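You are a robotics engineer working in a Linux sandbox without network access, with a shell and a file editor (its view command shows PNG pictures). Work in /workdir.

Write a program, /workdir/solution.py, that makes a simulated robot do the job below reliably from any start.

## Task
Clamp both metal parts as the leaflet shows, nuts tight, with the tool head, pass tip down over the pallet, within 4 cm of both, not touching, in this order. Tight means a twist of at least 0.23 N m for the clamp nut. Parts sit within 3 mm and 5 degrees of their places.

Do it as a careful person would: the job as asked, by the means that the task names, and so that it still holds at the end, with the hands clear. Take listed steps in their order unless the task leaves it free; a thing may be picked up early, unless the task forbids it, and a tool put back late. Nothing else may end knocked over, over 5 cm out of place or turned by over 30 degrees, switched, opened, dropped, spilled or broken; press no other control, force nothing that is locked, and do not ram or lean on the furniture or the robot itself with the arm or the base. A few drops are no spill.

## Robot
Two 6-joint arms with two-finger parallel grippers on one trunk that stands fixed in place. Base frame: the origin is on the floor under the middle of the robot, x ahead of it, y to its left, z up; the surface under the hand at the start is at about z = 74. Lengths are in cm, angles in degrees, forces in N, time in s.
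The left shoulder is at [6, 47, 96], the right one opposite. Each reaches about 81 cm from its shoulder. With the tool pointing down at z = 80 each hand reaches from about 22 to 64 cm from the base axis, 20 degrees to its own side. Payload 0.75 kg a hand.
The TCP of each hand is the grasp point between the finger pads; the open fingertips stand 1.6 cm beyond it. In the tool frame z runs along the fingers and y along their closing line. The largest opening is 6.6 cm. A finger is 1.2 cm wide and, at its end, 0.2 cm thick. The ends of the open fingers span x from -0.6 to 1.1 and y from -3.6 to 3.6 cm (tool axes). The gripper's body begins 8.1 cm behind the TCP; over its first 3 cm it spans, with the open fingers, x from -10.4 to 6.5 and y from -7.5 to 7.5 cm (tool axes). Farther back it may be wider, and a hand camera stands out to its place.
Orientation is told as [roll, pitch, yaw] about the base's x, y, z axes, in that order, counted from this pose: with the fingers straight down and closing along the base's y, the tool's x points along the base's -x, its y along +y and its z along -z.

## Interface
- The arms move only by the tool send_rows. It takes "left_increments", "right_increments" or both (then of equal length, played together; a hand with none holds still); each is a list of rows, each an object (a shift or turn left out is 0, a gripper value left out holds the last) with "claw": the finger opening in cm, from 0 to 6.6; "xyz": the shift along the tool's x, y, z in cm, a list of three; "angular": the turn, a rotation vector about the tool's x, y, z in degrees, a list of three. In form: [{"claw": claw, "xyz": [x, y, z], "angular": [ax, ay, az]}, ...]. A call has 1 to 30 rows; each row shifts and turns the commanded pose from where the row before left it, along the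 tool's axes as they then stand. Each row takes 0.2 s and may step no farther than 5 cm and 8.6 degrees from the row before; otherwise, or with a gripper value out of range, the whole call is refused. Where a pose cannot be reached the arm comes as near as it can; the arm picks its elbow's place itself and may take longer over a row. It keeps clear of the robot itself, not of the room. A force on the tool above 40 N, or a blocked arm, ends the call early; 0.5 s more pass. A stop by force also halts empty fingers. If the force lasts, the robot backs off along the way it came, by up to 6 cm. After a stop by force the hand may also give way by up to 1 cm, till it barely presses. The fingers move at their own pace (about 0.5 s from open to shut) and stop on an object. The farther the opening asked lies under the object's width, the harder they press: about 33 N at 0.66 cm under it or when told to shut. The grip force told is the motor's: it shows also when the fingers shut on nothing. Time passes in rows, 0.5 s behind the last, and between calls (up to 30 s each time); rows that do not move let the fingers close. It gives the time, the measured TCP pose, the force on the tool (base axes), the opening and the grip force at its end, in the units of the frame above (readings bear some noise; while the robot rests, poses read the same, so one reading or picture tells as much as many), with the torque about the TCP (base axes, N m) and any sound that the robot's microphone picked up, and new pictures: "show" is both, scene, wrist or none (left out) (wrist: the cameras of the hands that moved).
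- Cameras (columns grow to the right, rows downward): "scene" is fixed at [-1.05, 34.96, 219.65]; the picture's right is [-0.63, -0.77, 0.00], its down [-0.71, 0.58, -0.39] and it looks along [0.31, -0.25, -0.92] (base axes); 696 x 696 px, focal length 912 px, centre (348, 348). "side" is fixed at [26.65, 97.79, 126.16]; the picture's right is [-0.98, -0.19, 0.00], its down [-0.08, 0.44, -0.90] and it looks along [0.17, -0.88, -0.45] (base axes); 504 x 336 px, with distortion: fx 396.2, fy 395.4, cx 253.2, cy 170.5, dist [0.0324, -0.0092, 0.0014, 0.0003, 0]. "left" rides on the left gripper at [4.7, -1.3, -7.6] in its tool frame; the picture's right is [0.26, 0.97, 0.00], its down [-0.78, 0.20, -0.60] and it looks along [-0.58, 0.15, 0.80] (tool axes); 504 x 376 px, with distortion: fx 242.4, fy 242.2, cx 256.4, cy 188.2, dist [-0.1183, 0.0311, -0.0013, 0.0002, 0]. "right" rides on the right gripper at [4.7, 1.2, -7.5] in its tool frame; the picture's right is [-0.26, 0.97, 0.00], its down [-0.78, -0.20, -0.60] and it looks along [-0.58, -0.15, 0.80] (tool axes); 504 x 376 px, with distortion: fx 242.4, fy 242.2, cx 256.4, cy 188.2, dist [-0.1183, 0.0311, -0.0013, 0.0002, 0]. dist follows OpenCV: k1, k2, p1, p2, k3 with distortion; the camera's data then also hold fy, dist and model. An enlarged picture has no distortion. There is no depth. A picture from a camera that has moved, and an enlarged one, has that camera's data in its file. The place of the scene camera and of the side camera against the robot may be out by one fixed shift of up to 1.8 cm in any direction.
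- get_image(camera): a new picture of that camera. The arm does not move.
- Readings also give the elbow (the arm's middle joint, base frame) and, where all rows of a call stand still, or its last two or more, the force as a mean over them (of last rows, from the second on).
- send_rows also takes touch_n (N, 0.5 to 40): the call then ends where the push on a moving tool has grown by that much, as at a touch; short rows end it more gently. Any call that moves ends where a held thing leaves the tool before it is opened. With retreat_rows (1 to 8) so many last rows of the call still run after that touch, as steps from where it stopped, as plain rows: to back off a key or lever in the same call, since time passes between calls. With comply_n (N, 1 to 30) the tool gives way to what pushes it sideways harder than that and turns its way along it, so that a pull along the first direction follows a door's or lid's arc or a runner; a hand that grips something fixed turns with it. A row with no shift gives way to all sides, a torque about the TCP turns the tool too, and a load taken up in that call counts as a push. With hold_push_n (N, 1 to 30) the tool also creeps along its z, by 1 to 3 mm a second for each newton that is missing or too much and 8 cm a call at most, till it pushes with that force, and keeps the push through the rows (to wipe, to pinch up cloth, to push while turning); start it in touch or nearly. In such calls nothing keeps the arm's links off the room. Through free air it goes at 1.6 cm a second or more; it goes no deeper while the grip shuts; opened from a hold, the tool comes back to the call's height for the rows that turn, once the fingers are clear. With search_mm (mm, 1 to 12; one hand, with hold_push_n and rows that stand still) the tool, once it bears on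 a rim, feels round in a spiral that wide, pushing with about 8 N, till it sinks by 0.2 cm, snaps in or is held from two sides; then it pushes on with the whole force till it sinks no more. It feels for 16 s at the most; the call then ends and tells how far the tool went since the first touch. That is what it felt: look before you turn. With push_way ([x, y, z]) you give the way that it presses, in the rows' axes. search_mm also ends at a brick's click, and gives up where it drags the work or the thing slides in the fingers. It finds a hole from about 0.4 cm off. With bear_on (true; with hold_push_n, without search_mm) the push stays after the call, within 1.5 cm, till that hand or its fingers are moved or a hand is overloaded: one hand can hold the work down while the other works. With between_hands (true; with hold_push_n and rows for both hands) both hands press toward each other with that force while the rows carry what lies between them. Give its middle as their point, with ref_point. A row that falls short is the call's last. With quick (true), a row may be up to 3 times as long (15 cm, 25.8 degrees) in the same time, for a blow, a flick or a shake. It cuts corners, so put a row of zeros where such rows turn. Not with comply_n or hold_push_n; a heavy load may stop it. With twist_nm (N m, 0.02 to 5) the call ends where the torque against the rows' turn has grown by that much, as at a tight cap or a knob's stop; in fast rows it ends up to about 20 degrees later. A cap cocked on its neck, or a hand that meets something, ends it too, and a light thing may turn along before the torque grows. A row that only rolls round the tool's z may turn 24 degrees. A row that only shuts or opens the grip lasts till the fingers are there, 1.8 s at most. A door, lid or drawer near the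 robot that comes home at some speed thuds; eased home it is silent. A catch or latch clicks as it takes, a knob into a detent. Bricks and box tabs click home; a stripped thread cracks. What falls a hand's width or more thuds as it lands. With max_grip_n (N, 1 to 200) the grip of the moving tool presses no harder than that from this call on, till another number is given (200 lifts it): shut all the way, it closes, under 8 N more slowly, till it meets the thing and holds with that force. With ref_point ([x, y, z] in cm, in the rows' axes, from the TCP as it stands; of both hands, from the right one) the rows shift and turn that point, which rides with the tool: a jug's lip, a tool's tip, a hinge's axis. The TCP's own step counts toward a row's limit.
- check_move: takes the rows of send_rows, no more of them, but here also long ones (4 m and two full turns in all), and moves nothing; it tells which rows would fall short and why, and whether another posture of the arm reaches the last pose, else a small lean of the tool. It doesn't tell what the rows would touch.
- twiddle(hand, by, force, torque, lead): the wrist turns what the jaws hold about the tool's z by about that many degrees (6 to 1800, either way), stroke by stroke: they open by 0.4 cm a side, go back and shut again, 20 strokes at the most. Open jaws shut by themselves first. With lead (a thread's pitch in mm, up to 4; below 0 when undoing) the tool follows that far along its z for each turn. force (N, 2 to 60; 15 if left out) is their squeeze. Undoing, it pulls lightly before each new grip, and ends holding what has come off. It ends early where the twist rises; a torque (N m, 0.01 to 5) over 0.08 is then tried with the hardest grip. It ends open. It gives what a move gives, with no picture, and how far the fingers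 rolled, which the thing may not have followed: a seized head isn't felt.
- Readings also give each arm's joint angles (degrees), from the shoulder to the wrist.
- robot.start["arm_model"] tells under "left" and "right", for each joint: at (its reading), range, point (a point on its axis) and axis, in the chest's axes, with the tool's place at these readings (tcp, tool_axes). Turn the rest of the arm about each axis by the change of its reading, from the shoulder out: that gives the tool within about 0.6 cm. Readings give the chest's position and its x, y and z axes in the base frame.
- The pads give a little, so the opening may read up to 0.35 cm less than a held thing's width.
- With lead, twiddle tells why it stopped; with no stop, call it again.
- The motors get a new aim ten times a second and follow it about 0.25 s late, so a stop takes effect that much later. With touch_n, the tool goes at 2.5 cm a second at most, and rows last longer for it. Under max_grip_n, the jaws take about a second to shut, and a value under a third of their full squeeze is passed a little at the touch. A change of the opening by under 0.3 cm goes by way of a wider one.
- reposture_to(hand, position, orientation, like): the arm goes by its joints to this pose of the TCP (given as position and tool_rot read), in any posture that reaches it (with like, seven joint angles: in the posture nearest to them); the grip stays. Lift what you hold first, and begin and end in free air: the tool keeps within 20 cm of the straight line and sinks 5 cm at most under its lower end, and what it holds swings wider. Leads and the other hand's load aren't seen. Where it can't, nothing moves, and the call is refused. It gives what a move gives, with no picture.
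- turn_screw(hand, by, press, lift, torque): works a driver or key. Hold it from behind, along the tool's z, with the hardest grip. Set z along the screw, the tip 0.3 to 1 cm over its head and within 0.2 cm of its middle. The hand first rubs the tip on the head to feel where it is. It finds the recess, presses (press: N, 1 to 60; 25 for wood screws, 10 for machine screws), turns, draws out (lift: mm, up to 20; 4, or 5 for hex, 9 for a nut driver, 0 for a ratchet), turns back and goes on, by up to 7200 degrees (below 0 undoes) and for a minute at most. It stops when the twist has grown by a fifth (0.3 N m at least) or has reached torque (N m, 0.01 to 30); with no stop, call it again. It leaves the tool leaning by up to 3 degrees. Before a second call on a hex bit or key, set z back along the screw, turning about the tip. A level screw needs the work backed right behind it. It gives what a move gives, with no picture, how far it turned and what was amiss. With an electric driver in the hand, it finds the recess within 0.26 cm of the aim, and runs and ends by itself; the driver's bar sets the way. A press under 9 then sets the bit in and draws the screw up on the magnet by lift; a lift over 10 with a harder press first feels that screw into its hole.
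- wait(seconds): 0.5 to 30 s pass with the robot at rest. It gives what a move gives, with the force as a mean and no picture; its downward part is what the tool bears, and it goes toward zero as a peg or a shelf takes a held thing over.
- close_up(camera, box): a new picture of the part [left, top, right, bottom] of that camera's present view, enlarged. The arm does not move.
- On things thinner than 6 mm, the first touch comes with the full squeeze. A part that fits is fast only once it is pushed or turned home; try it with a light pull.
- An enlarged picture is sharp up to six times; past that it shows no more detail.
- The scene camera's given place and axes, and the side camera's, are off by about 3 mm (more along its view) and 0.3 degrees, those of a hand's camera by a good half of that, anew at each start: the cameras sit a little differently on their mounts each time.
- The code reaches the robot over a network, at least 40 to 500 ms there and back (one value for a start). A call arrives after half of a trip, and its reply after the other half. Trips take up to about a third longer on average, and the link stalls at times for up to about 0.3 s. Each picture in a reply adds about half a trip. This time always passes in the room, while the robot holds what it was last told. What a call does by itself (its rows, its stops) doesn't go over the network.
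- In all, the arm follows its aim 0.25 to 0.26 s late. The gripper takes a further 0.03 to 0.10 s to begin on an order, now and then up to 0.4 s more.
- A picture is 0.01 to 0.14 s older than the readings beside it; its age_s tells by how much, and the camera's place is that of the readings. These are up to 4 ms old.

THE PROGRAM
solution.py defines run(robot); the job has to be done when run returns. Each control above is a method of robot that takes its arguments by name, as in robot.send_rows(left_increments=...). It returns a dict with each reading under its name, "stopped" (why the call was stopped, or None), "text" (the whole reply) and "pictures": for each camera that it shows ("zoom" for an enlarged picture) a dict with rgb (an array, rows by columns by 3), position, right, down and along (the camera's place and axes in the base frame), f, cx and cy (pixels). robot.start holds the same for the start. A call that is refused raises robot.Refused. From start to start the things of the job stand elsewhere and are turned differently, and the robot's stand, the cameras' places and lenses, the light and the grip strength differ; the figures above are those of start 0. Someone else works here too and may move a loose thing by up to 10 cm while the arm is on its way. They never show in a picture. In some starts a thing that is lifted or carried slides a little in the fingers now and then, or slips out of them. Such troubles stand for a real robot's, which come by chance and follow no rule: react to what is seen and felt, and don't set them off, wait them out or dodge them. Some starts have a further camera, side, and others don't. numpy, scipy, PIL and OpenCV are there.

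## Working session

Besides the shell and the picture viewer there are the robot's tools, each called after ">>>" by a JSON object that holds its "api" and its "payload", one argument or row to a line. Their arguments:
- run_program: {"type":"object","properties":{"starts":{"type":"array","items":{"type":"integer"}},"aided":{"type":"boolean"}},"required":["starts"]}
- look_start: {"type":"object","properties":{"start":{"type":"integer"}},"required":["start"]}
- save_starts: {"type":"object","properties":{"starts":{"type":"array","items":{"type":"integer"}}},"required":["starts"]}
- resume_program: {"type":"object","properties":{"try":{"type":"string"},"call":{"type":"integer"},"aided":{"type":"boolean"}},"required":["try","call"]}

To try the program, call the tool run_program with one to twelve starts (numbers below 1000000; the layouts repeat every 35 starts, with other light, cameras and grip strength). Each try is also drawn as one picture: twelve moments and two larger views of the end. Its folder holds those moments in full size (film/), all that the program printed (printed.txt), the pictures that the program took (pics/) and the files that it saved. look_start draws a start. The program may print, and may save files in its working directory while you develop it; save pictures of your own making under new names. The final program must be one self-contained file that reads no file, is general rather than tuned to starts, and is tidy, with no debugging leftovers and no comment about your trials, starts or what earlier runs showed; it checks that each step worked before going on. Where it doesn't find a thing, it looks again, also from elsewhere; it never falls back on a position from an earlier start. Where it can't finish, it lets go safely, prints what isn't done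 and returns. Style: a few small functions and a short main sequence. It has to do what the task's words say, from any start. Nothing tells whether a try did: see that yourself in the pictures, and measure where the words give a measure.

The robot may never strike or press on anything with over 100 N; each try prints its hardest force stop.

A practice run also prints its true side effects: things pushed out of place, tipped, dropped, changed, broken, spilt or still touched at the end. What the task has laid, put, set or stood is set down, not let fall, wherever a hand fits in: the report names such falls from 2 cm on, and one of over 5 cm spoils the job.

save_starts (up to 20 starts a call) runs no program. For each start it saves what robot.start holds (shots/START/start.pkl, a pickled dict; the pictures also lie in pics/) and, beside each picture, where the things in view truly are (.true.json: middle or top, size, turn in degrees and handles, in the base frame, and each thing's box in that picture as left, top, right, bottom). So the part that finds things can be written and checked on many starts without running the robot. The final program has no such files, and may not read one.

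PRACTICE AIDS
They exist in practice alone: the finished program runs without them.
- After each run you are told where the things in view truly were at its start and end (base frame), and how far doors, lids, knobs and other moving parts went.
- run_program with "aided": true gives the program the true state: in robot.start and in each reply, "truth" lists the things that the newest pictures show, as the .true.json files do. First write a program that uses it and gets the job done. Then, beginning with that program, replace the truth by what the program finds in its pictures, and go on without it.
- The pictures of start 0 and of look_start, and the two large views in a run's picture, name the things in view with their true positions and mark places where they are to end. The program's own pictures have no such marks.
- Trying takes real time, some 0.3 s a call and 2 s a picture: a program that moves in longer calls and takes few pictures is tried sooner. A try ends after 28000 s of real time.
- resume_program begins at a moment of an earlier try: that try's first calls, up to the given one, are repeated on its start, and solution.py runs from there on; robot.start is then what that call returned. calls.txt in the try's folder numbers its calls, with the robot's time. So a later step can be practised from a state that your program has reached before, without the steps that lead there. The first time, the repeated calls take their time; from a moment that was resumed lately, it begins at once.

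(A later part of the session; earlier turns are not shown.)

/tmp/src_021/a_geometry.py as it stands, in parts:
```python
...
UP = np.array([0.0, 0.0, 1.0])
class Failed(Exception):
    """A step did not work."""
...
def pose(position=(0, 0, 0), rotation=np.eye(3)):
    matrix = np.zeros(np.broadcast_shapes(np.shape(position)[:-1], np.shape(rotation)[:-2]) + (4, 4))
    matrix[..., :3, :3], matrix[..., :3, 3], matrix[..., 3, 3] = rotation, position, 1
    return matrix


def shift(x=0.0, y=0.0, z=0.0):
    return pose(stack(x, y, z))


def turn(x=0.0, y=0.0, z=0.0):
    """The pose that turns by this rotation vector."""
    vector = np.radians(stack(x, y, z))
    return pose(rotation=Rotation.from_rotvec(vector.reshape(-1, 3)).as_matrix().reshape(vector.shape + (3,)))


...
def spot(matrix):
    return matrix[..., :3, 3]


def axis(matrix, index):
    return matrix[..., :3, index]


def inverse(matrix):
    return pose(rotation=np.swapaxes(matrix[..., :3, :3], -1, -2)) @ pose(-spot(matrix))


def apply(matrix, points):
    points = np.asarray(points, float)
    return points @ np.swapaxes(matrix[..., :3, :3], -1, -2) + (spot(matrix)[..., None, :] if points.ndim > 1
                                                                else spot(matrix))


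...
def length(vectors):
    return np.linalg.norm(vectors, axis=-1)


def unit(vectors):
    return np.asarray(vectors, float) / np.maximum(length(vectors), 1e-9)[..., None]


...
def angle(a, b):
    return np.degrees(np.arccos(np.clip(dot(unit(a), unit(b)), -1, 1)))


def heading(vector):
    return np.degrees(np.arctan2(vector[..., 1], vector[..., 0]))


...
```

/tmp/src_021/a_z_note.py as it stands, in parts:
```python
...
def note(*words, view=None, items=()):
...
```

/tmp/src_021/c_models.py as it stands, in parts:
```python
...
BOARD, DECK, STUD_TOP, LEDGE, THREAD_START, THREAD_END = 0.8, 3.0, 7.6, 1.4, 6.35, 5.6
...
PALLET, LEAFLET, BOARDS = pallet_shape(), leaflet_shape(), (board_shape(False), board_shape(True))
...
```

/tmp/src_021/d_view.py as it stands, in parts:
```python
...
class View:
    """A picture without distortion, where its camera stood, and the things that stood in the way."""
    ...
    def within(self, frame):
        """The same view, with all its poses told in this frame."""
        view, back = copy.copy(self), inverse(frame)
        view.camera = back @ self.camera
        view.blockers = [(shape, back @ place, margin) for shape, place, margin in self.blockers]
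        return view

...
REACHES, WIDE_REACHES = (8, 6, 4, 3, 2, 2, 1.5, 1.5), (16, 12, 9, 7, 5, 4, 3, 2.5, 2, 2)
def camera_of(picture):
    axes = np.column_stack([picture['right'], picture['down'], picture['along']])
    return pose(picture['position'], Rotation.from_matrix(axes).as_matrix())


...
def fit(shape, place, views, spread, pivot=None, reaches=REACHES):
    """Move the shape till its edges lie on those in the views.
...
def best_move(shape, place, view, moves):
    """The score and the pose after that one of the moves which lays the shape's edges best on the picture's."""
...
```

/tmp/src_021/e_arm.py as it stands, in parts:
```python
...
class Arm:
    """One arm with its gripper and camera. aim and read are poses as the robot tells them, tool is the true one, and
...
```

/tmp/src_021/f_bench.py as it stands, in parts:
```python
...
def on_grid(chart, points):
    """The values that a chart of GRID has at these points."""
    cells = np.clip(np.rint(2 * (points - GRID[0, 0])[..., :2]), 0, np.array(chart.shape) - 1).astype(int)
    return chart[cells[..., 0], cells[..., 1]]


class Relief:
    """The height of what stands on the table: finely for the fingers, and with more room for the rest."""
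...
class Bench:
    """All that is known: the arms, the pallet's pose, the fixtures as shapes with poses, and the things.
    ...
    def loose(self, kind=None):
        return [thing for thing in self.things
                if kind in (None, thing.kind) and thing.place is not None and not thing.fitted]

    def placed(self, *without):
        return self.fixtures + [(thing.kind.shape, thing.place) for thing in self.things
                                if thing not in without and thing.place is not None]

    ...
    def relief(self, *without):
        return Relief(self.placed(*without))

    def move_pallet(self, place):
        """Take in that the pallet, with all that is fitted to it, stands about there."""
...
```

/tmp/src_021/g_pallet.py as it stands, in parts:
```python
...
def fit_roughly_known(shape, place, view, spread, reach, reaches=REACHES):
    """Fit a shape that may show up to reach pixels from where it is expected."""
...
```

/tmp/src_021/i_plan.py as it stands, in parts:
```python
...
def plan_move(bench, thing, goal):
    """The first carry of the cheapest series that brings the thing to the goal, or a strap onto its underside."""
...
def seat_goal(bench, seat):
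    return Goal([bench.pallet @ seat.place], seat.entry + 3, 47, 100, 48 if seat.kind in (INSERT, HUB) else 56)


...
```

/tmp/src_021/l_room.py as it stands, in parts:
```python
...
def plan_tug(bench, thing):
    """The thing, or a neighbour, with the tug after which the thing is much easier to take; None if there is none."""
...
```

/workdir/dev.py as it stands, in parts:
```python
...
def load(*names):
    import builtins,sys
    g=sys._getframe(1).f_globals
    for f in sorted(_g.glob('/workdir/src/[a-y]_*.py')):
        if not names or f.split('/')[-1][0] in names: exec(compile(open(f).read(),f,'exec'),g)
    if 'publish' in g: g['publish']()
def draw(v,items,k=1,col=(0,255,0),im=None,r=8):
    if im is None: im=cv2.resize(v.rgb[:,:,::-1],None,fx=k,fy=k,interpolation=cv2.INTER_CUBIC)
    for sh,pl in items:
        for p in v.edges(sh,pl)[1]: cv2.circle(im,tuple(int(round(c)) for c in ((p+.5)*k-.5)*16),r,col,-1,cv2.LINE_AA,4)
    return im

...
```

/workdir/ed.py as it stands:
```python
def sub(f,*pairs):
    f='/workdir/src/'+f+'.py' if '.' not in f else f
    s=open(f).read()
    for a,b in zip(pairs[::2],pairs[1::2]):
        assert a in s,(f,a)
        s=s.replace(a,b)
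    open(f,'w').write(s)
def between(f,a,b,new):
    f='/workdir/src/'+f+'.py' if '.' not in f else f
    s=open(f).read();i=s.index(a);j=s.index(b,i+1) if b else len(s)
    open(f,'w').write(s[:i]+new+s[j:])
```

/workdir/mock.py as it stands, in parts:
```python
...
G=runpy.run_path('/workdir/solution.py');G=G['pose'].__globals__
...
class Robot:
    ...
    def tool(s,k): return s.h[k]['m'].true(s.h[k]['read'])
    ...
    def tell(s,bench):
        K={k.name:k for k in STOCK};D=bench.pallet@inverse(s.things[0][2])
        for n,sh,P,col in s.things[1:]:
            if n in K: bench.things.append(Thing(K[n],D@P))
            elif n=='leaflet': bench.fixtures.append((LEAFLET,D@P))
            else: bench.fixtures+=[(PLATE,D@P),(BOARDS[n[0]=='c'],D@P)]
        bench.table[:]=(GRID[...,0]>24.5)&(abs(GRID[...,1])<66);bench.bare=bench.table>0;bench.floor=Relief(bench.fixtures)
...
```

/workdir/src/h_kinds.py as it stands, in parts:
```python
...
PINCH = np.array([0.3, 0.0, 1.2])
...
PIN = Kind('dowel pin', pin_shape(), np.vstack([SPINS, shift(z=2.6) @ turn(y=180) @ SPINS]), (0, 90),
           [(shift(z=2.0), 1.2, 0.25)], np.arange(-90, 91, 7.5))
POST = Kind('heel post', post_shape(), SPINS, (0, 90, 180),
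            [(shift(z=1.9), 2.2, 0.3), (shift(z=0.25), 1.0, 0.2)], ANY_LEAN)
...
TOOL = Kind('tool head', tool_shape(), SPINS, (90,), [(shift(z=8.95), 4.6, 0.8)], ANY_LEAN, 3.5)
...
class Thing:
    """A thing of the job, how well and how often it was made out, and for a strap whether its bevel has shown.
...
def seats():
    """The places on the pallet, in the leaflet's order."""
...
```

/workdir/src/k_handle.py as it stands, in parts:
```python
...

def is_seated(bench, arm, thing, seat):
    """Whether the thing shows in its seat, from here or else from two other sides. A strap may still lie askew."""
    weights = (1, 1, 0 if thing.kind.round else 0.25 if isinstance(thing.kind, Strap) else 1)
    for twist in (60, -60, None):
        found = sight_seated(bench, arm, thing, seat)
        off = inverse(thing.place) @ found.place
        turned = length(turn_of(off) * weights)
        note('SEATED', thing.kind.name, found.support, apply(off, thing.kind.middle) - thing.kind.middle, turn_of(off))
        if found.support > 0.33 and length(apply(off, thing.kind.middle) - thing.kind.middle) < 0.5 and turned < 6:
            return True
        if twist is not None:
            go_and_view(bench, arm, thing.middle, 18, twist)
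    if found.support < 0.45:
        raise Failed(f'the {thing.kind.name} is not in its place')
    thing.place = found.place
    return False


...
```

```bash
cd /workdir; cat > /tmp/y.py <<'E'
import json,glob,numpy as np,cv2,os
def pics(run):
    calls=[l.split() for l in open(run+'/calls.txt') if 'close_up' in l]
    fs=sorted(glob.glob(run+'/pics/*_zoom.json'),key=lambda f:int(os.path.basename(f).split('_')[0]))
    return list(zip(fs,calls))
def sheet(items,out,cols,k):
    ims=[]
    for f,c in items:
        im=cv2.resize(cv2.imread(f[:-4]+'png'),(int(504*k),int(376*k)),interpolation=cv2.INTER_AREA);cv2.putText(im,f'{c[0]} {c[1]}s',(3,14),0,.5,(0,255,255));ims.append(im)
    ims+=[ims[0]*0]*(-len(ims)%cols)
    cv2.imwrite(out,np.vstack([np.hstack(ims[i:i+cols]) for i in range(0,len(ims),cols)]))
sel=[]
for f,c in pics('runs/023_start40'):
    j=json.load(open(f));g=lambda *k:[np.array(j[x]) for x in k if x in j][0]
    d=np.array([31,-31,76.5])-g('position');z=d@g('along','looks_along');u=g('cx')+g('f','focal_px')*(d@g('right'))/z;v=g('cy')+g('f','focal_px')*(d@g('down'))/z
    if z>0 and -160<u<660 and -160<v<530 and z<45 and 300<float(c[1])<1700: sel.append((f,c))
print(len(sel),[c[0] for f,c in sel]);sheet(sel[-36:],'/tmp/a.png',6,.5)
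sheet([p for p in pics('runs/023_start44') if 220<=int(p[1][0])<=296],'/tmp/b.png',6,.5)
E
python3 - < /tmp/y.py
```

```text
37 ['252', '256', '273', '274', '276', '277', '279', '280', '293', '297', '298', '377', '447', '453', '477', '479', '485', '509', '525', '600', '602', '609', '795', '902', '904', '912', '939', '942', '945', '948', '967', '1062', '1064', '1066', '1068', '1070', '1072']
```

View /tmp/a.png

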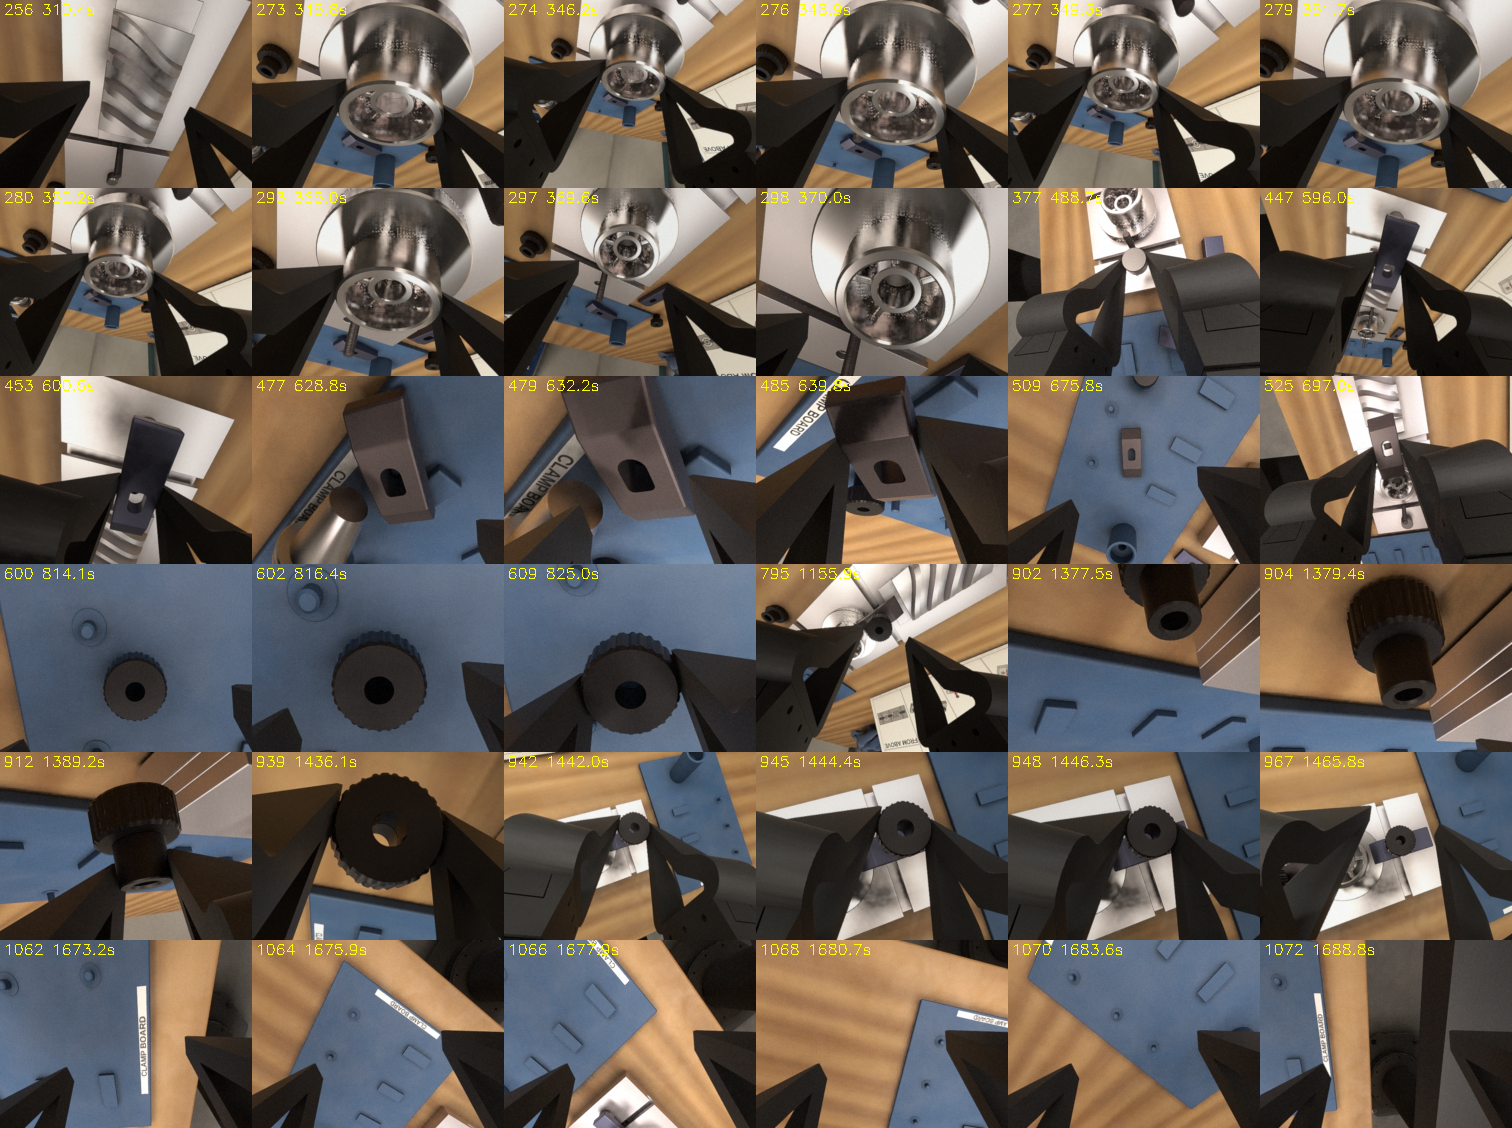

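View /tmp/b.png

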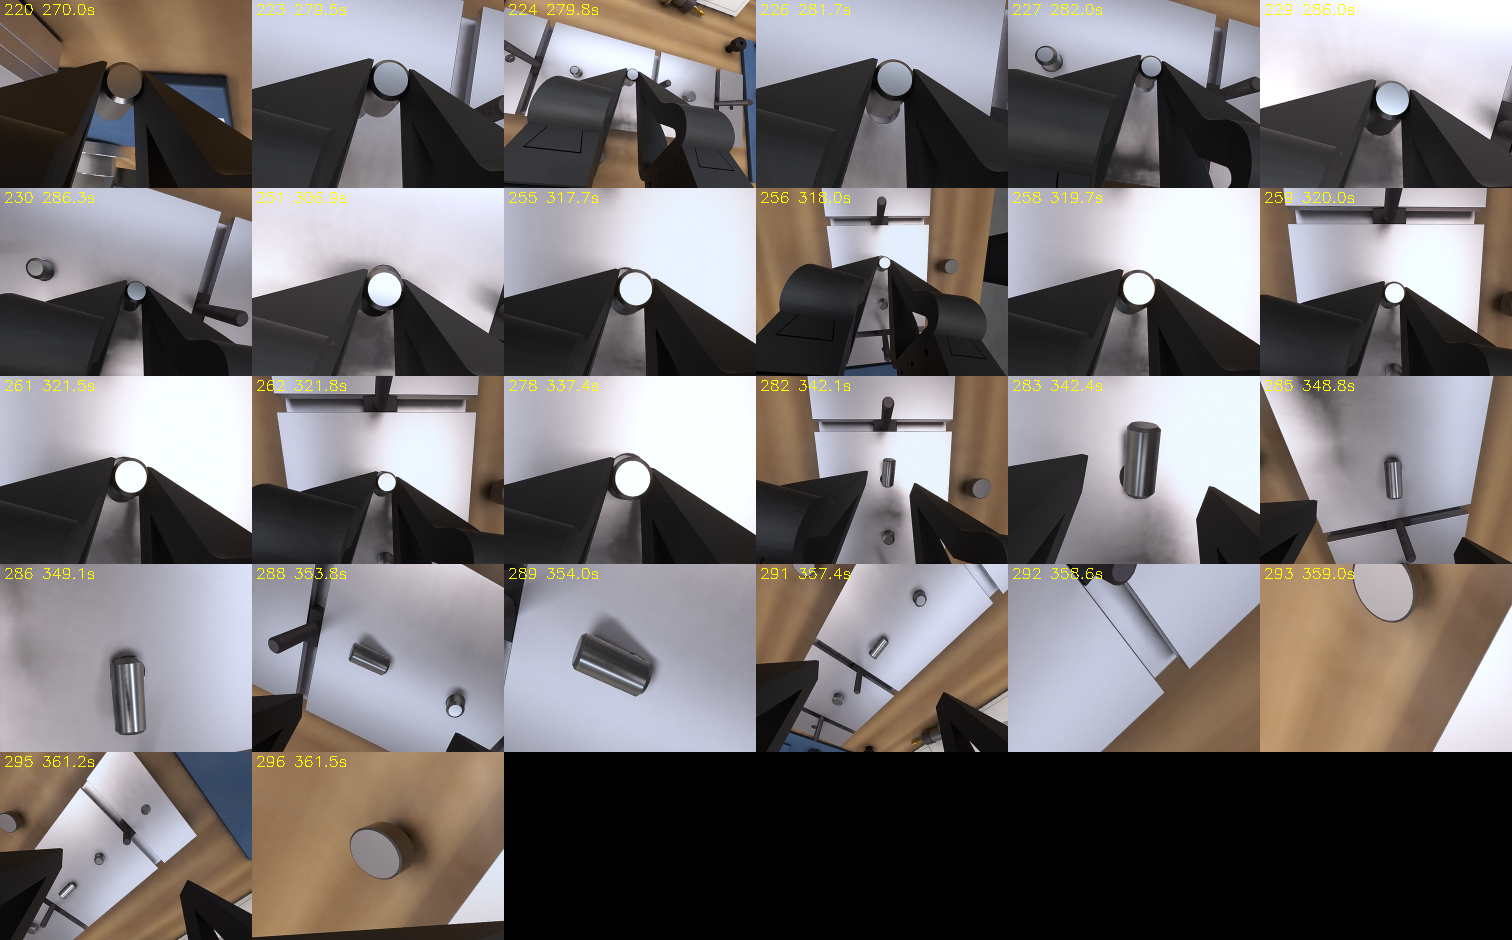

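```bash
cd /workdir; sed -n 5,112p src/f_bench.py; sed -n 5,45p src/i_plan.py; grep -n "^PIN\|^POST\|^NUT\|^TOOL\|^DECK\|DECK =" -A1 src/*.py | cut -c1-210; grep -n "def best_move" -A3 src/d_view.py
```

```text
GRID = stack(np.arange(15, 100, 0.5)[:, None], np.arange(-80, 80, 0.5)[None], TABLE + BOARD / 2)


def on_grid(chart, points):
    """The values that a chart of GRID has at these points."""
    cells = np.clip(np.rint(2 * (points - GRID[0, 0])[..., :2]), 0, np.array(chart.shape) - 1).astype(int)
    return chart[cells[..., 0], cells[..., 1]]


class Relief:
    """The height of what stands on the table: finely for the fingers, and with more room for the rest."""
    CORNER, STEP, CELLS = np.array([10.0, -85.0]), 0.25, np.array([380, 680])

    def __init__(self, placed):
        self.height = np.full(self.CELLS, TABLE, np.float32)
        for shape, place in placed:
            for corners, planes in zip(shape.corners, shape.solids):
                self.add(apply(place, corners), planes @ inverse(place))
        self.fine, self.wide = (cv2.dilate(self.height, cv2.getStructuringElement(cv2.MORPH_ELLIPSE, (n, n)))
                                for n in (3, 11))
        self.sure = cv2.erode(self.height, np.ones((5, 5)))

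    def add(self, corners, planes):
        low, high = self.cell(corners.min(0)), self.cell(corners.max(0)) + 1
        xs, ys = (self.CORNER[k] + self.STEP * np.arange(low[k], high[k]) for k in (0, 1))
        rest = stack(xs[:, None], ys[None], 1) @ planes[:, [0, 1, 3]].T - 0.08
        ups = planes[:, 2]
        top = np.min(-rest[..., ups > 0.05] / ups[ups > 0.05], -1, initial=corners[:, 2].max())
        inside = (rest + top[..., None] * ups < 0.01).all(-1)
        patch = self.height[low[0]:high[0], low[1]:high[1]]
        patch[inside] = np.maximum(patch, top)[inside]

    def cell(self, points):
        return np.clip(np.rint((points[..., :2] - self.CORNER) / self.STEP).astype(int), 0, self.CELLS - 1)

    def level(self, point):
        """The height of the table or the board under a point."""
        return min(self.height[tuple(self.cell(point))], TABLE + BOARD)

    def over(self, points, layer):
        cells = self.cell(points)
        return points[..., 2] - layer[cells[..., 0], cells[..., 1]]

    def settling(self, points):
        """How far these points have to rise so that they neither float nor lie in the ground."""
        return np.clip(0, *(-self.over(points, layer).min() for layer in (np.minimum(self.sure, TABLE + DECK), self.wide)))

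    def clearance(self, tools, width):
        """How far the hand stands over what is under it."""
        return np.minimum(self.over(apply(tools, finger_points(width)), self.fine).min(-1),
                          self.over(apply(tools, body_points(width)), self.wide).min(-1) - 0.7)


def round_section(width, back, count):
    corners = finger_section(width, back)
    return np.linspace(corners, np.roll(corners, 1, axis=1), count, endpoint=False).reshape(-1, 3)


def finger_points(width):
    return np.vstack([round_section(width, back, 2 + (back > 2)) for back in (0, 0.5, 1.1, 1.8, 2.6, 3.5)])


def body_points(width):
    blocks = [(np.linspace(-2, 3.5, 3), np.linspace(-7.5, 7.5, 8), (-8.1,)), ((5, 6.5), (-3, -1, 1, 3), (-7.2, -10)),
              (np.linspace(-11, -4, 4), np.linspace(-4, 4, 5), (-10.2,)), ((-11, 4), (-4, 0, 4), (-14.2, -19))]
    return np.vstack([round_section(width, back, 2) for back in (5, 7)]
                     + [list(itertools.product(*block)) for block in blocks])


class Bench:
    """All that is known: the arms, the pallet's pose, the fixtures as shapes with poses, and the things.

    floor is the fixtures' relief; table and bare chart the table's top and where that was seen bare; misses
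    are the tool's poses in which a grasp failed, fallen the kinds of which one got out of a hand, and homes the
    poses from which the first of each kind was taken.
    """

    def __init__(self, arms):
        self.arms, self.pallet, self.floor = arms, None, None
        self.fixtures, self.things, self.misses, self.fallen, self.homes = [], [], [], set(), {}
        self.table, self.bare = np.zeros(GRID.shape[:2], np.uint8), np.zeros(GRID.shape[:2], bool)

    def loose(self, kind=None):
        return [thing for thing in self.things
                if kind in (None, thing.kind) and thing.place is not None and not thing.fitted]

    def placed(self, *without):
        return self.fixtures + [(thing.kind.shape, thing.place) for thing in self.things
                                if thing not in without and thing.place is not None]

    def blockers(self, margin, *without):
        return [(shape, place, margin) for shape, place in self.placed(*without) if shape is not PLATE]

    def relief(self, *without):
        return Relief(self.placed(*without))

    def move_pallet(self, place):
        """Take in that the pallet, with all that is fitted to it, stands about there."""
        place = pose((*spot(place)[:2], TABLE)) @ turn(z=heading(axis(place, 0)))
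        for thing in self.things:
            if thing.fitted:
                thing.place = place @ inverse(self.pallet) @ thing.place
        self.fixtures = [(PALLET, place)] + self.fixtures[1:]
        self.pallet, self.floor = place, Relief(self.fixtures)


def frame(centre, radius):
    """Points that frame a ball in a picture."""
MOVE_COST = 3.0


def tool_costs(arm, kind, tools, widths, relief, headroom=4.0, most_lean=63, most_slope=100, easy_slope=100):
    """How bad each of these poses is for taking or leaving a thing, with a straight rise above it."""
    costs = np.full(len(tools), np.inf)
    lean, slant = angle(axis(tools, 2), -UP), np.abs(90 - angle(axis(tools, 1), UP))
    span = length(apply(tools, (0, 0, -WRIST)) - arm.shoulder)
    sight = angle(tools[:, :3, :3] @ unit(PINCH - spot(arm.mount)), -UP)
    chosen = np.flatnonzero((lean < most_lean) & (slant < 41) & (sight < most_slope) & (span < SPAN + 2))
    if not len(chosen):
        return costs
    costs[chosen] = np.maximum(*(strain(arm, shift(z=z) @ tools[chosen], kind.weight) for z in (0, headroom)))
    costs += (lean / 32) ** 2 + (slant / 14) ** 2 + (np.maximum(sight - 35, 0) / 40) ** 2
    costs += np.clip((sight - easy_slope) / 4, 0, 3.5) ** 2
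    for width in np.unique(widths):
        chosen = np.flatnonzero(np.isfinite(costs) & (widths == width))
        tight, wide = (relief.clearance(tools[chosen], min(width + more, OPEN)) for more in (0.6, 1.8))
        room = relief.over(apply(tools[chosen], body_points(width)), relief.wide).min(-1)
        costs[chosen] += np.select([(tight < -0.6) | (room < 0.4), tight < 0], [np.inf, 4 - 40 * tight]) + 1.5 * (wide < 0)
        costs[chosen] += np.clip(2.2 - room, 0, 2) ** 2 + np.abs(arm.joints(tools[chosen])[:, 5]) / 600
    return costs


@dataclass
class Goal:
    """The poses that a thing is to be brought to in one grasp, with the free way up from them, and how far the
    fingers and the camera may point away from straight down there, and the camera with a good view."""
    places: list
    headroom: float = 4.0
    most_lean: float = 63
    most_slope: float = 100
    easy_slope: float = 100


def leaving_costs(bench, kind, goal, relief):
    """For each arm and grasp: the least cost of holding the thing at the goal."""
    widths = np.repeat(kind.widths, len(kind.symmetries))
    holds = (kind.symmetries @ kind.grasps[:, None]).reshape(-1, 4, 4)
    limits = goal.headroom, goal.most_lean, goal.most_slope, goal.easy_slope
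    costs = [np.max([tool_costs(arm, kind, place @ holds, widths, relief, *limits) for place in goal.places], 0)
src/h_kinds.py:7:PINCH = np.array([0.3, 0.0, 1.2])
src/h_kinds.py-8-SLANTS = np.array([0, -8, 8, -16, 16, -24, 24])
--
src/h_kinds.py:93:PIN = Kind('dowel pin', pin_shape(), np.vstack([SPINS, shift(z=2.6) @ turn(y=180) @ SPINS]), (0, 90),
src/h_kinds.py-94-           [(shift(z=2.0), 1.2, 0.25)], np.arange(-90, 91, 7.5))
src/h_kinds.py:95:POST = Kind('heel post', post_shape(), SPINS, (0, 90, 180),
src/h_kinds.py-96-            [(shift(z=1.9), 2.2, 0.3), (shift(z=0.25), 1.0, 0.2)], ANY_LEAN)
src/h_kinds.py:97:NUT = Kind('clamp nut', nut_shape(), SPINS, (0, 90, 180),
src/h_kinds.py-98-           [(shift(z=2.0), 2.8, 0.5), (shift(z=0.3), 1.7, 0.3)], ANY_LEAN)
--
src/h_kinds.py:104:TOOL = Kind('tool head', tool_shape(), SPINS, (90,), [(shift(z=8.95), 4.6, 0.8)], ANY_LEAN, 3.5)
src/h_kinds.py-105-PARTS = (PIN, POST, NUT, HUB, INSERT, LONG, SHORT)
--
src/k_handle.py:342:NUT_OPENING = 4.2
src/k_handle.py-343-SNUG, TIGHT = 0.15, 0.27
--
src/l_room.py:5:TOOL_ENDS = Kind(TOOL.name, TOOL.shape, SPINS, (), [(shift(z=6.6), 2.5, 0.6), (shift(z=11.3), 2.7, 0.6)], ANY_LEAN)
src/l_room.py-6-RAKES = {kind: [Kind(kind.name, kind.shape, np.eye(4)[None], (), [(shift(kind.middle[0], y, 0.5) @ turn(z=90), 1.4, 0)],
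209:def best_move(shape, place, view, moves):
210-    """The score and the pose after that one of the moves which lays the shape's edges best on the picture's."""
211-    points, _, normals = some_edges(shape, place, view)
212-    if len(points) < 6:
```

```bash
cd /workdir; grep -n "def seats" -A16 src/h_kinds.py | cut -c1-170; grep -n "def tell" -A22 mock.py | cut -c1-220; grep -n "def tool_head\|def tool_shape" -A10 src/c_models.py | cut -c1-170; cat runs/023_start44/pics/$(ls runs/023_start44/pics | grep json | sed -n 130p) | tr -d ' \n' | cut -c1-330
```

```text
142:def seats():
143-    """The places on the pallet, in the leaflet's order."""
144-    strap = DECK + LEDGE
145-    return ([Seat(PIN, shift(x, 0, DECK - 1.4), 1.4) for x in PIN_HOLES]
146-            + [Seat(INSERT, shift(INSERT_MIDDLE, 0, DECK), 1.2), Seat(HUB, shift(HUB_PIN, 0, DECK), 1.2)]
147-            + [Seat(POST, shift(x, 0, DECK - 1.2), 1.2) for x in POST_HOLES]
148-            + [Seat(kind, shift(x, 0, strap) @ turn(z=yaw), STUD_TOP - strap)
149-               for kind, x, yaw in zip((LONG, SHORT, LONG), STUDS, (0, 0, 180))]
150-            + [Seat(NUT, shift(x, 0, THREAD_START), STUD_TOP - THREAD_START) for x in STUDS])
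129:    def tell(s,bench):
130-        K={k.name:k for k in STOCK};D=bench.pallet@inverse(s.things[0][2])
131-        for n,sh,P,col in s.things[1:]:
132-            if n in K: bench.things.append(Thing(K[n],D@P))
133-            elif n=='leaflet': bench.fixtures.append((LEAFLET,D@P))
134-            else: bench.fixtures+=[(PLATE,D@P),(BOARDS[n[0]=='c'],D@P)]
135-        bench.table[:]=(GRID[...,0]>24.5)&(abs(GRID[...,1])<66);bench.bare=bench.table>0;bench.floor=Relief(bench.fixtures)
136-if __name__=='__main__':
137-    n=int(sys.argv[1]);os.makedirs(f'/tmp/mock{n}',exist_ok=True);os.chdir(f'/tmp/mock{n}');os.system('rm -rf dbg')
138-    r=Robot(n);G['run'](r);P=r.things[0][2]
139-    print('time',round(r.t),[(t[0][:7],*spot(inverse(P)@t[2]).round(1).tolist()) for t in r.things[1:] if 'board' not in t[0] and t[0]!='leaflet'])
76:def tool_shape():
77-    """The tool head with its tip at the origin."""
78-    shape = Shape(0.25).cone(0.38, 0.1, 0.4, 3.5).cone(1.4, 3.8, 1.4, 5.5).cone(1.25, 5.5, 1.25, 8.2)
79-    shape.cone(2.3, 8.2, 2.3, 9.7).cone(1.59, 9.7, 0.89, 14.5)
80-    return shape.ring(1.4, 3.8).ring(1.4, 5.5).ring(2.3, 8.25).ring(2.3, 9.65).ring(0.89, 14.5)
81-
82-
83-def board_shape(for_clamps):
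84-    """The rim, the label and the holders of one of the two blue boards."""
85-    shape = Shape(0.6).box((-5, 5), (-14.8, -14), (BOARD - 0.2, BOARD))
86-    shape.line((-10, -15, BOARD), (10, -15, BOARD), (10, 15, BOARD), (-10, 15, BOARD), closed=True)
{"position":[43.69,-2.02,89.49],"right":[-0.992,0.0328,0.1218],"down":[0.0566,0.9787,0.1973],"along":[-0.1128,0.2026,-0.9728],"f":348.8,"cx":267.9,"cy":273.4,"age_s":0.055}
```

```bash
cd /workdir; sed -n 1,22p mock.py | cut -c1-200; python3 - <<'E'
from ed import *
sub('src/f_bench.py','''    def relief(self, *without):
        return Relief(self.placed(*without))
''','''    def relief(self, *without):
        """The relief without these things. A tool head that could roll off the table gets a wide berth."""
        berths = [(TOOL.shape, pose(apply(turn(z=yaw), (0.7, 0, 0))) @ tool.place) for tool in self.loose(TOOL)
                  if tool not in without and self.may_roll_off(tool) for yaw in range(0, 360, 60)]
        return Relief(self.placed(*without) + berths)

    def may_roll_off(self, thing):
        across = unit(np.cross(axis(thing.place, 2), UP))
        return not on_grid(self.table, thing.middle + np.outer((-9, 9), across)).all()
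''')
sub('src/k_handle.py','''def is_seated(bench, arm, thing, seat):''','''def sight_leaning(bench, arm, thing, seat):
    """Fit a round thing that has toppled, and leans in the mouth of its hole."""
    mouth = bench.pallet @ shift(*spot(seat.place)[:2], DECK)
    view = look_at(bench, arm, thing, 1.5)
    slides = shift(*np.mgrid[-0.45:0.2:0.15, -0.15:0.2:0.15, -0.3:0.4:0.15].reshape(3, -1))
    ways = [mouth @ turn(z=yaw) for yaw in range(0, 360, 15)]
    starts = [best_move(thing.kind.shape, way @ turn(y=tilt), view, way @ slides @ inverse(way))
              for way in ways for tilt in range(15, 76, 12)]
    fits = [fit(thing.kind.shape, place, [view], [0.2, 0.2, 0.2, 6, 6, 6], spot(mouth))
            for _, place in sorted(starts, key=lambda start: -start[0])[:8]]
    found = max(fits, key=lambda found: found.support)
    note('LEANING', found.support, spot(found.place) - spot(mouth), angle(axis(found.place, 2), UP), view=view, items=[(thing.kind.shape, found.place)])
    return found


def is_seated(bench, arm, thing, seat):''',
'''    if found.support < 0.45:
        raise Failed(f'the {thing.kind.name} is not in its place')
''','''    if thing.kind in (PIN, POST):
        found = max(found, sight_leaning(bench, arm, thing, seat), key=lambda found: found.support)
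    if found.support < 0.45:
        raise Failed(f'the {thing.kind.name} is not in its place')
''')
E
cat > /tmp/z.py <<'E'
import json,glob,os,time
from dev import *
load()
import sys;S=sys.modules['sol'];S.note=note=lambda *a,**k:print(a[0],*[np.round(x,2) for x in a[1:]])
run='runs/023_start44'
calls=[l.split()[0] for l in open(run+'/calls.txt') if 'close_up' in l]
fs=dict(zip(map(int,calls),sorted(glob.glob(run+'/pics/*_zoom.json'),key=lambda f:int(os.path.basename(f).split('_')[0]))))
def V(n):
    j=json.load(open(fs[n]));j['rgb']=cv2.imread(fs[n][:-4]+'png')[...,::-1].copy();return View(j,camera_of(j))
ims=[]
for a,b in ((282,283),(285,286),(288,289)):
    P=shift(42.1,-4.9,74)@turn(z=-91);v=V(a)
    f=max((fit_roughly_known(PALLET,P@turn(z=y),v,[1,1,.5,3,3,3],r,WIDE_REACHES) for y in (0,180) for r in (20,40,70)),key=lambda f:f.support);print('pallet',f.support,spot(f.place),heading(axis(f.place,0)))
    w=V(b).within(f.place@inverse(P));w.blockers=[(PALLET,P,-.2)]
    class B: pallet=P
    look_at=lambda *a:w
    seat=min(seats()[:2],key=lambda s:length(spot(P@s.place)-(42.2,-2.1,75)))
    t=time.time();g=sight_leaning(B,None,Thing(PIN,P@seat.place),seat);print(apply(g.place,PIN.middle),time.time()-t)
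    ims.append(draw(w,[(PIN.shape,g.place)]))
cv2.imwrite('/tmp/a.png',np.hstack([cv2.resize(i,(504,376)) for i in ims]))
E
python3 - < /tmp/z.py
```

```text
"""Offline stand-in for the robot: python3 mock.py START  (runs solution.py in /tmp/mockSTART)"""
import sys,os,runpy,pickle,cv2,numpy as np
sys.path.insert(0,'/workdir')
from dev import truth_of
G=runpy.run_path('/workdir/solution.py');G=G['pose'].__globals__
globals().update({k:v for k,v in G.items() if not k.startswith('__')})
SH={'pallet':(pallet_shape(),(225,215,220),3.8),'dowel pin':(pin_shape(),(200,195,190),1.3),'heel post':(post_shape(),(120,110,105),1.3),'clamp nut':(nut_shape(),(30,28,28),1.3),'hub blank':(hub_shape
def faces(sh):
    if not hasattr(sh,'faces'):
        sh.faces=[]
        for c,pl in zip(sh.corners,sh.solids):
            sh.faces.append([(p,c[abs(c@p[:3]+p[3])<3e-3]) for p in pl])
    return sh.faces
class Robot:
    class Refused(Exception): pass
    def __init__(s,n):
        rng=np.random.default_rng(n);s.rng=rng
        st=pickle.load(open(f'/workdir/shots/{n%35}/start.pkl','rb'));s.t=0;s.things=[];s.truth=truth_of(n)
        for o in s.truth:
            if o['name'] in SH:
                sh,col,h=SH[o['name']];tilt=o['tilt'] if o['tilt']>45 else 0
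                P=pose(o['centre'])@turn(z=o['yaw']+90*(45<tilt<135))@turn(y=tilt)@shift(x=.6*(o['name']=='long strap'),z=-h)
pallet 0.6555778049468797 [42.12259529 -4.52693525 74.09059889] -90.24915460409447
LEANING 0.51 [-0.07  0.5  -0.03] 38.82
[42.06873831 -2.41217547 77.97822634] 0.7601099014282227
pallet 0.8231555230481451 [41.82429296 -4.55345818 73.85309017] -89.95913265883556
LEANING 0.52 [-0.04  0.06 -0.11] 20.73
[41.97262629 -1.60032247 78.11040749] 0.7703902721405029
pallet 0.73966845424922 [42.22518694 -4.48674203 73.99518521] -90.04450944792877
LEANING 0.56 [ 0.07  0.58 -0.05] 78.64
[42.16541953 -2.79028901 77.20245692] 0.7145001888275146
```

View /tmp/a.png

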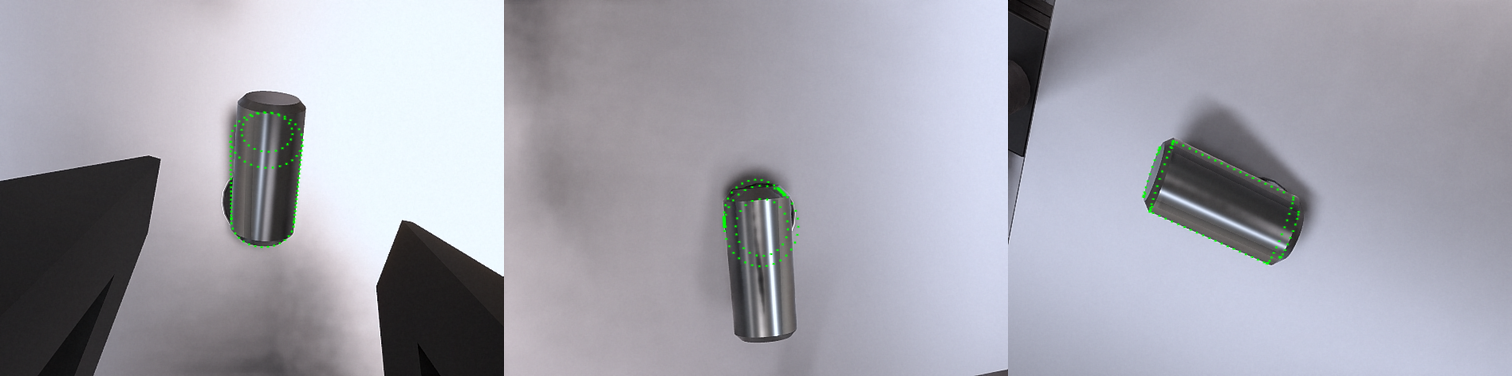

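```bash
cd /workdir; grep -n "def pin_shape" -A5 src/c_models.py; sed -n 209,239p src/d_view.py; python3 - <<'E'
from ed import *
between('src/k_handle.py','    slides = shift(*np.mgrid[-0.45',"    note('LEANING'",'''    slides = shift(*np.mgrid[-0.9:0.2:0.1, -0.2:0.3:0.1, -0.1:0.2:0.2].reshape(3, -1))
    ways, fits = [mouth @ turn(z=yaw) for yaw in range(0, 360, 8)], []
    for tilt in range(20, 81, 10):
        starts = [best_move(thing.kind.shape, way @ turn(y=tilt), view, way @ slides @ inverse(way)) for way in ways]
        fits += [fit(thing.kind.shape, place, [view], [0.15, 0.15, 0.1, 4, 4, 4], spot(mouth))
                 for _, place in sorted(starts, key=lambda start: -start[0])[:3]]
    note('ALL', [(f.support, f.count, angle(axis(f.place, 2), UP)) for f in sorted(fits, key=lambda f: -f.support)[:5]])
    found = max(fits, key=lambda found: found.support)
''')
E
grep -n "def sight_leaning" -A17 src/k_handle.py | tail -7 | cut -c1-100; python3 - < /tmp/z.py | tr -s ' \n' ' '
```

```text
24:def pin_shape():
25-    shape = Shape(0.12).cone(0.6, 0.18, 0.6, 2.42).ring(0.6, 0.18).ring(0.6, 2.42).ring(0.42, 0).ring(0.42, 2.6)
26-    return shape.cone(0.42, 0, 0.6, 0.18, outline=False).cone(0.6, 2.42, 0.42, 2.6, outline=False)
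27-
28-
29-def post_shape():
def best_move(shape, place, view, moves):
    """The score and the pose after that one of the moves which lays the shape's edges best on the picture's."""
    points, _, normals = some_edges(shape, place, view)
    if len(points) < 6:
        return -1, place
    scores = edge_scores(view, view.project(np.swapaxes(apply(moves @ place, points), 0, 1)), normals, 5)
    return scores.max(), moves[scores.argmax()] @ place


def moved_in_view(view, place, pixels, level=True):
    """The pose moved so that it shows shifted by these pixels: along its level, or else across the view."""
    there = view.project(spot(place)) + pixels
    if level:
        return pose(view.on_level(there, place[2, 3]), place[:3, :3])
    depth = (spot(place) - view.eye) @ axis(view.camera, 2)
    return pose(view.camera[:3, :2] @ pixels * depth / view.f) @ place


def find_slabs(signs, grid, size, yaws):
    """Where a rectangle of this size lies best on the pluses of a chart, with minuses round it. Best first."""
    step = grid[1, 0, 0] - grid[0, 0, 0]
    line = np.arange(-24, 24.01, step)
    found = []
    for yaw in yaws:
        local = np.abs(apply(turn(z=-yaw), stack(line[:, None], line[None], 0)))[..., :2]
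        outside = np.max(local - np.array(size) / 2, -1)
        kernel = np.select([outside < 0, outside < 3], [1, -1]).astype(np.float32)
        score = cv2.filter2D(signs.astype(np.float32), -1, kernel, borderType=cv2.BORDER_CONSTANT)
        best = np.unravel_index(score.argmax(), score.shape)
        found.append((score[best] / np.abs(kernel).sum(), pose(grid[best]) @ turn(z=yaw)))
    return sorted(found, key=lambda item: -item[0])
288-    found = max(fits, key=lambda found: found.support)
289-    note('LEANING', found.support, spot(found.place) - spot(mouth), angle(axis(found.place, 2), 
290-    return found
291-
292-
293-def is_seated(bench, arm, thing, seat):
294-    """Whether the thing shows in its seat, from here or else from two other sides. A strap may 
pallet 0.6555778049468797 [42.12259529 -4.52693525 74.09059889] -90.24915460409447 ALL [[ 0.65 109. 68.74] [ 0.64 111. 68.76] [ 0.6 110. 73.92] [ 0.54 108. 47.12] [ 0.53 109. 38.75]] LEANING 0.65 [-0.01 0.67 0.27] 68.74 [42.0105359 -2.63152363 77.7397384 ] 1.7928977012634277 pallet 0.8231555230481451 [41.82429296 -4.55345818 73.85309017] -89.95913265883556 ALL [[ 0.62 109. 82.13] [ 0.62 115. 68.06] [ 0.61 115. 67.93] [ 0.61 109. 82.12] [ 0.6 115. 67.81]] LEANING 0.62 [-0.05 0.61 0.28] 82.13 [42.00861036 -2.7744796 77.45817868] 1.7504689693450928 pallet 0.73966845424922 [42.22518694 -4.48674203 73.99518521] -90.04450944792877 ALL [[ 0.7 110. 69.12] [ 0.65 110. 73.69] [ 0.55 100. 24.01] [ 0.54 110. 75.52] [ 0.52 106. 52.92]] LEANING 0.7 [-0.06 0.66 0.22] 69.12 [41.95108987 -2.64242752 77.67958647] 1.66798734664917 
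```

View /tmp/a.png

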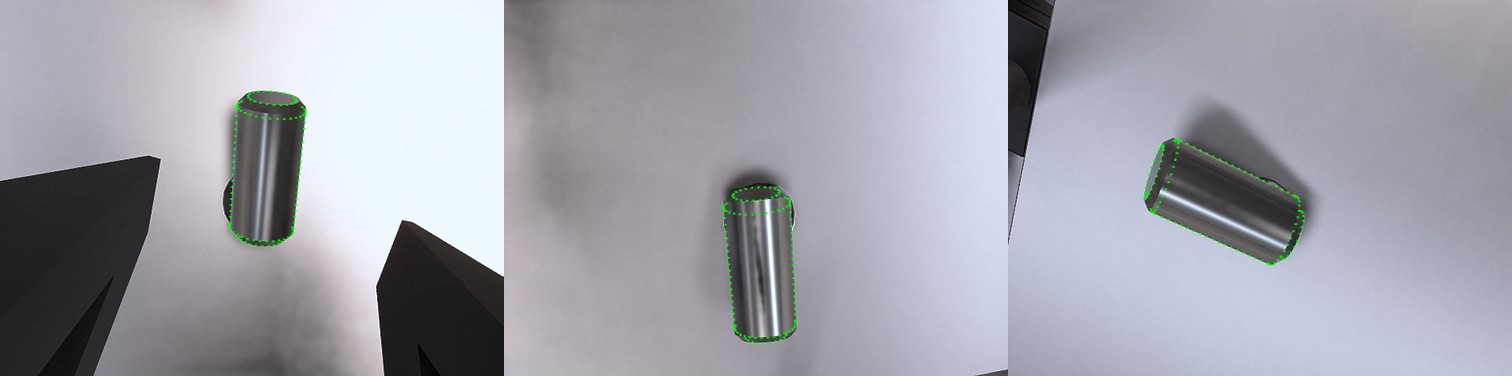

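```bash
cd /workdir; sed -i "/note('ALL'/d" src/k_handle.py; sed -i 's/-0.2:0.3:0.1, -0.1:0.2:0.2\]/-0.2:0.3:0.1, -0.1:0.4:0.2]/' src/k_handle.py; python3 build.py exp/main.py; cat > /tmp/w.py <<'E'
import sys,os
os.makedirs('/tmp/pl',exist_ok=True);os.chdir('/tmp/pl');sys.path.insert(0,'/workdir')
src=open('/workdir/mock.py').read().split("if __name__")[0];exec(src)
G['note']=lambda *a,**k:None
np.set_printoptions(precision=1,suppress=True,linewidth=200)
def mk(n):
    r=Robot(n);b=Bench([Arm(r,'left'),Arm(r,'right')]);b.fixtures=[None];b.move_pallet(r.things[0][2]);r.tell(b);return b
real=Bench.may_roll_off
for n in range(32):
    b=mk(n);tool=b.loose(TOOL)
    if not tool or not b.may_roll_off(tool[0]): continue
    tool=tool[0];print(n,'tool',tool.middle,axis(tool.place,2))
    for t in b.loose():
        if t is not tool and length(t.middle-tool.middle)<16:
            o=[]
            for f in (lambda s,t:False,real):
                Bench.may_roll_off=f
                seat=[s for s in seats() if s.kind is t.kind][0];m=plan_move(b,t,seat_goal(b,seat));g=plan_tug(b,t)
                o+=[round(float(m.cost),1),apply(m.tool,PINCH),round(float(angle(axis(m.tool,2),-UP))),g and (g[0].kind.name,round(float(g[1].cost),1),apply(g[1].motions[-1],g[0].middle)-g[0].middle),'|']
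            print('   ',t.kind.name,t.middle,*o)
b=mk(9);s=seats()[0];m0=b.pallet@shift(*spot(s.place)[:2],DECK)
for yaw in range(0,360,60):
    t=Thing(PIN,m0@turn(z=yaw)@shift(-.65,0,.22)@turn(y=69));b.things.append(t);m=plan_move(b,t,seat_goal(b,s));b.things.pop()
    print(yaw,round(float(m.cost),1),m.arm.side,round(float(angle(axis(m.tool,2),-UP))),m.stopover is not None and spot(m.stopover))
E
time python3 - < /tmp/w.py
```

```text
2693 lines
5 tool [ 31.  -31.   77.1] [-0.2  1.   0. ]
    short strap [ 30.7 -22.4  75.8] 6.3 [ 29.6 -21.7  75.9] 31 None | 26.3 [ 29.5 -21.7  76.3] 56 ('tool head', 1.1, array([-2. , -2.9,  0. ])) |
    clamp nut [ 35.1 -31.4  76.1] 3.1 [ 35.1 -31.4  76.7] 0 None | 3.1 [ 35.1 -31.4  76.7] 0 None |
0 3.0 right 24 False
60 7.4 right 32 False
120 6.0 left 25 False
180 9.1 left 1 [ 31.6 -11.6  74.6]
240 3.8 left 24 False
300 2.9 right 24 False
real	0m9.075s
user	0m9.080s
sys	0m0.167s
```

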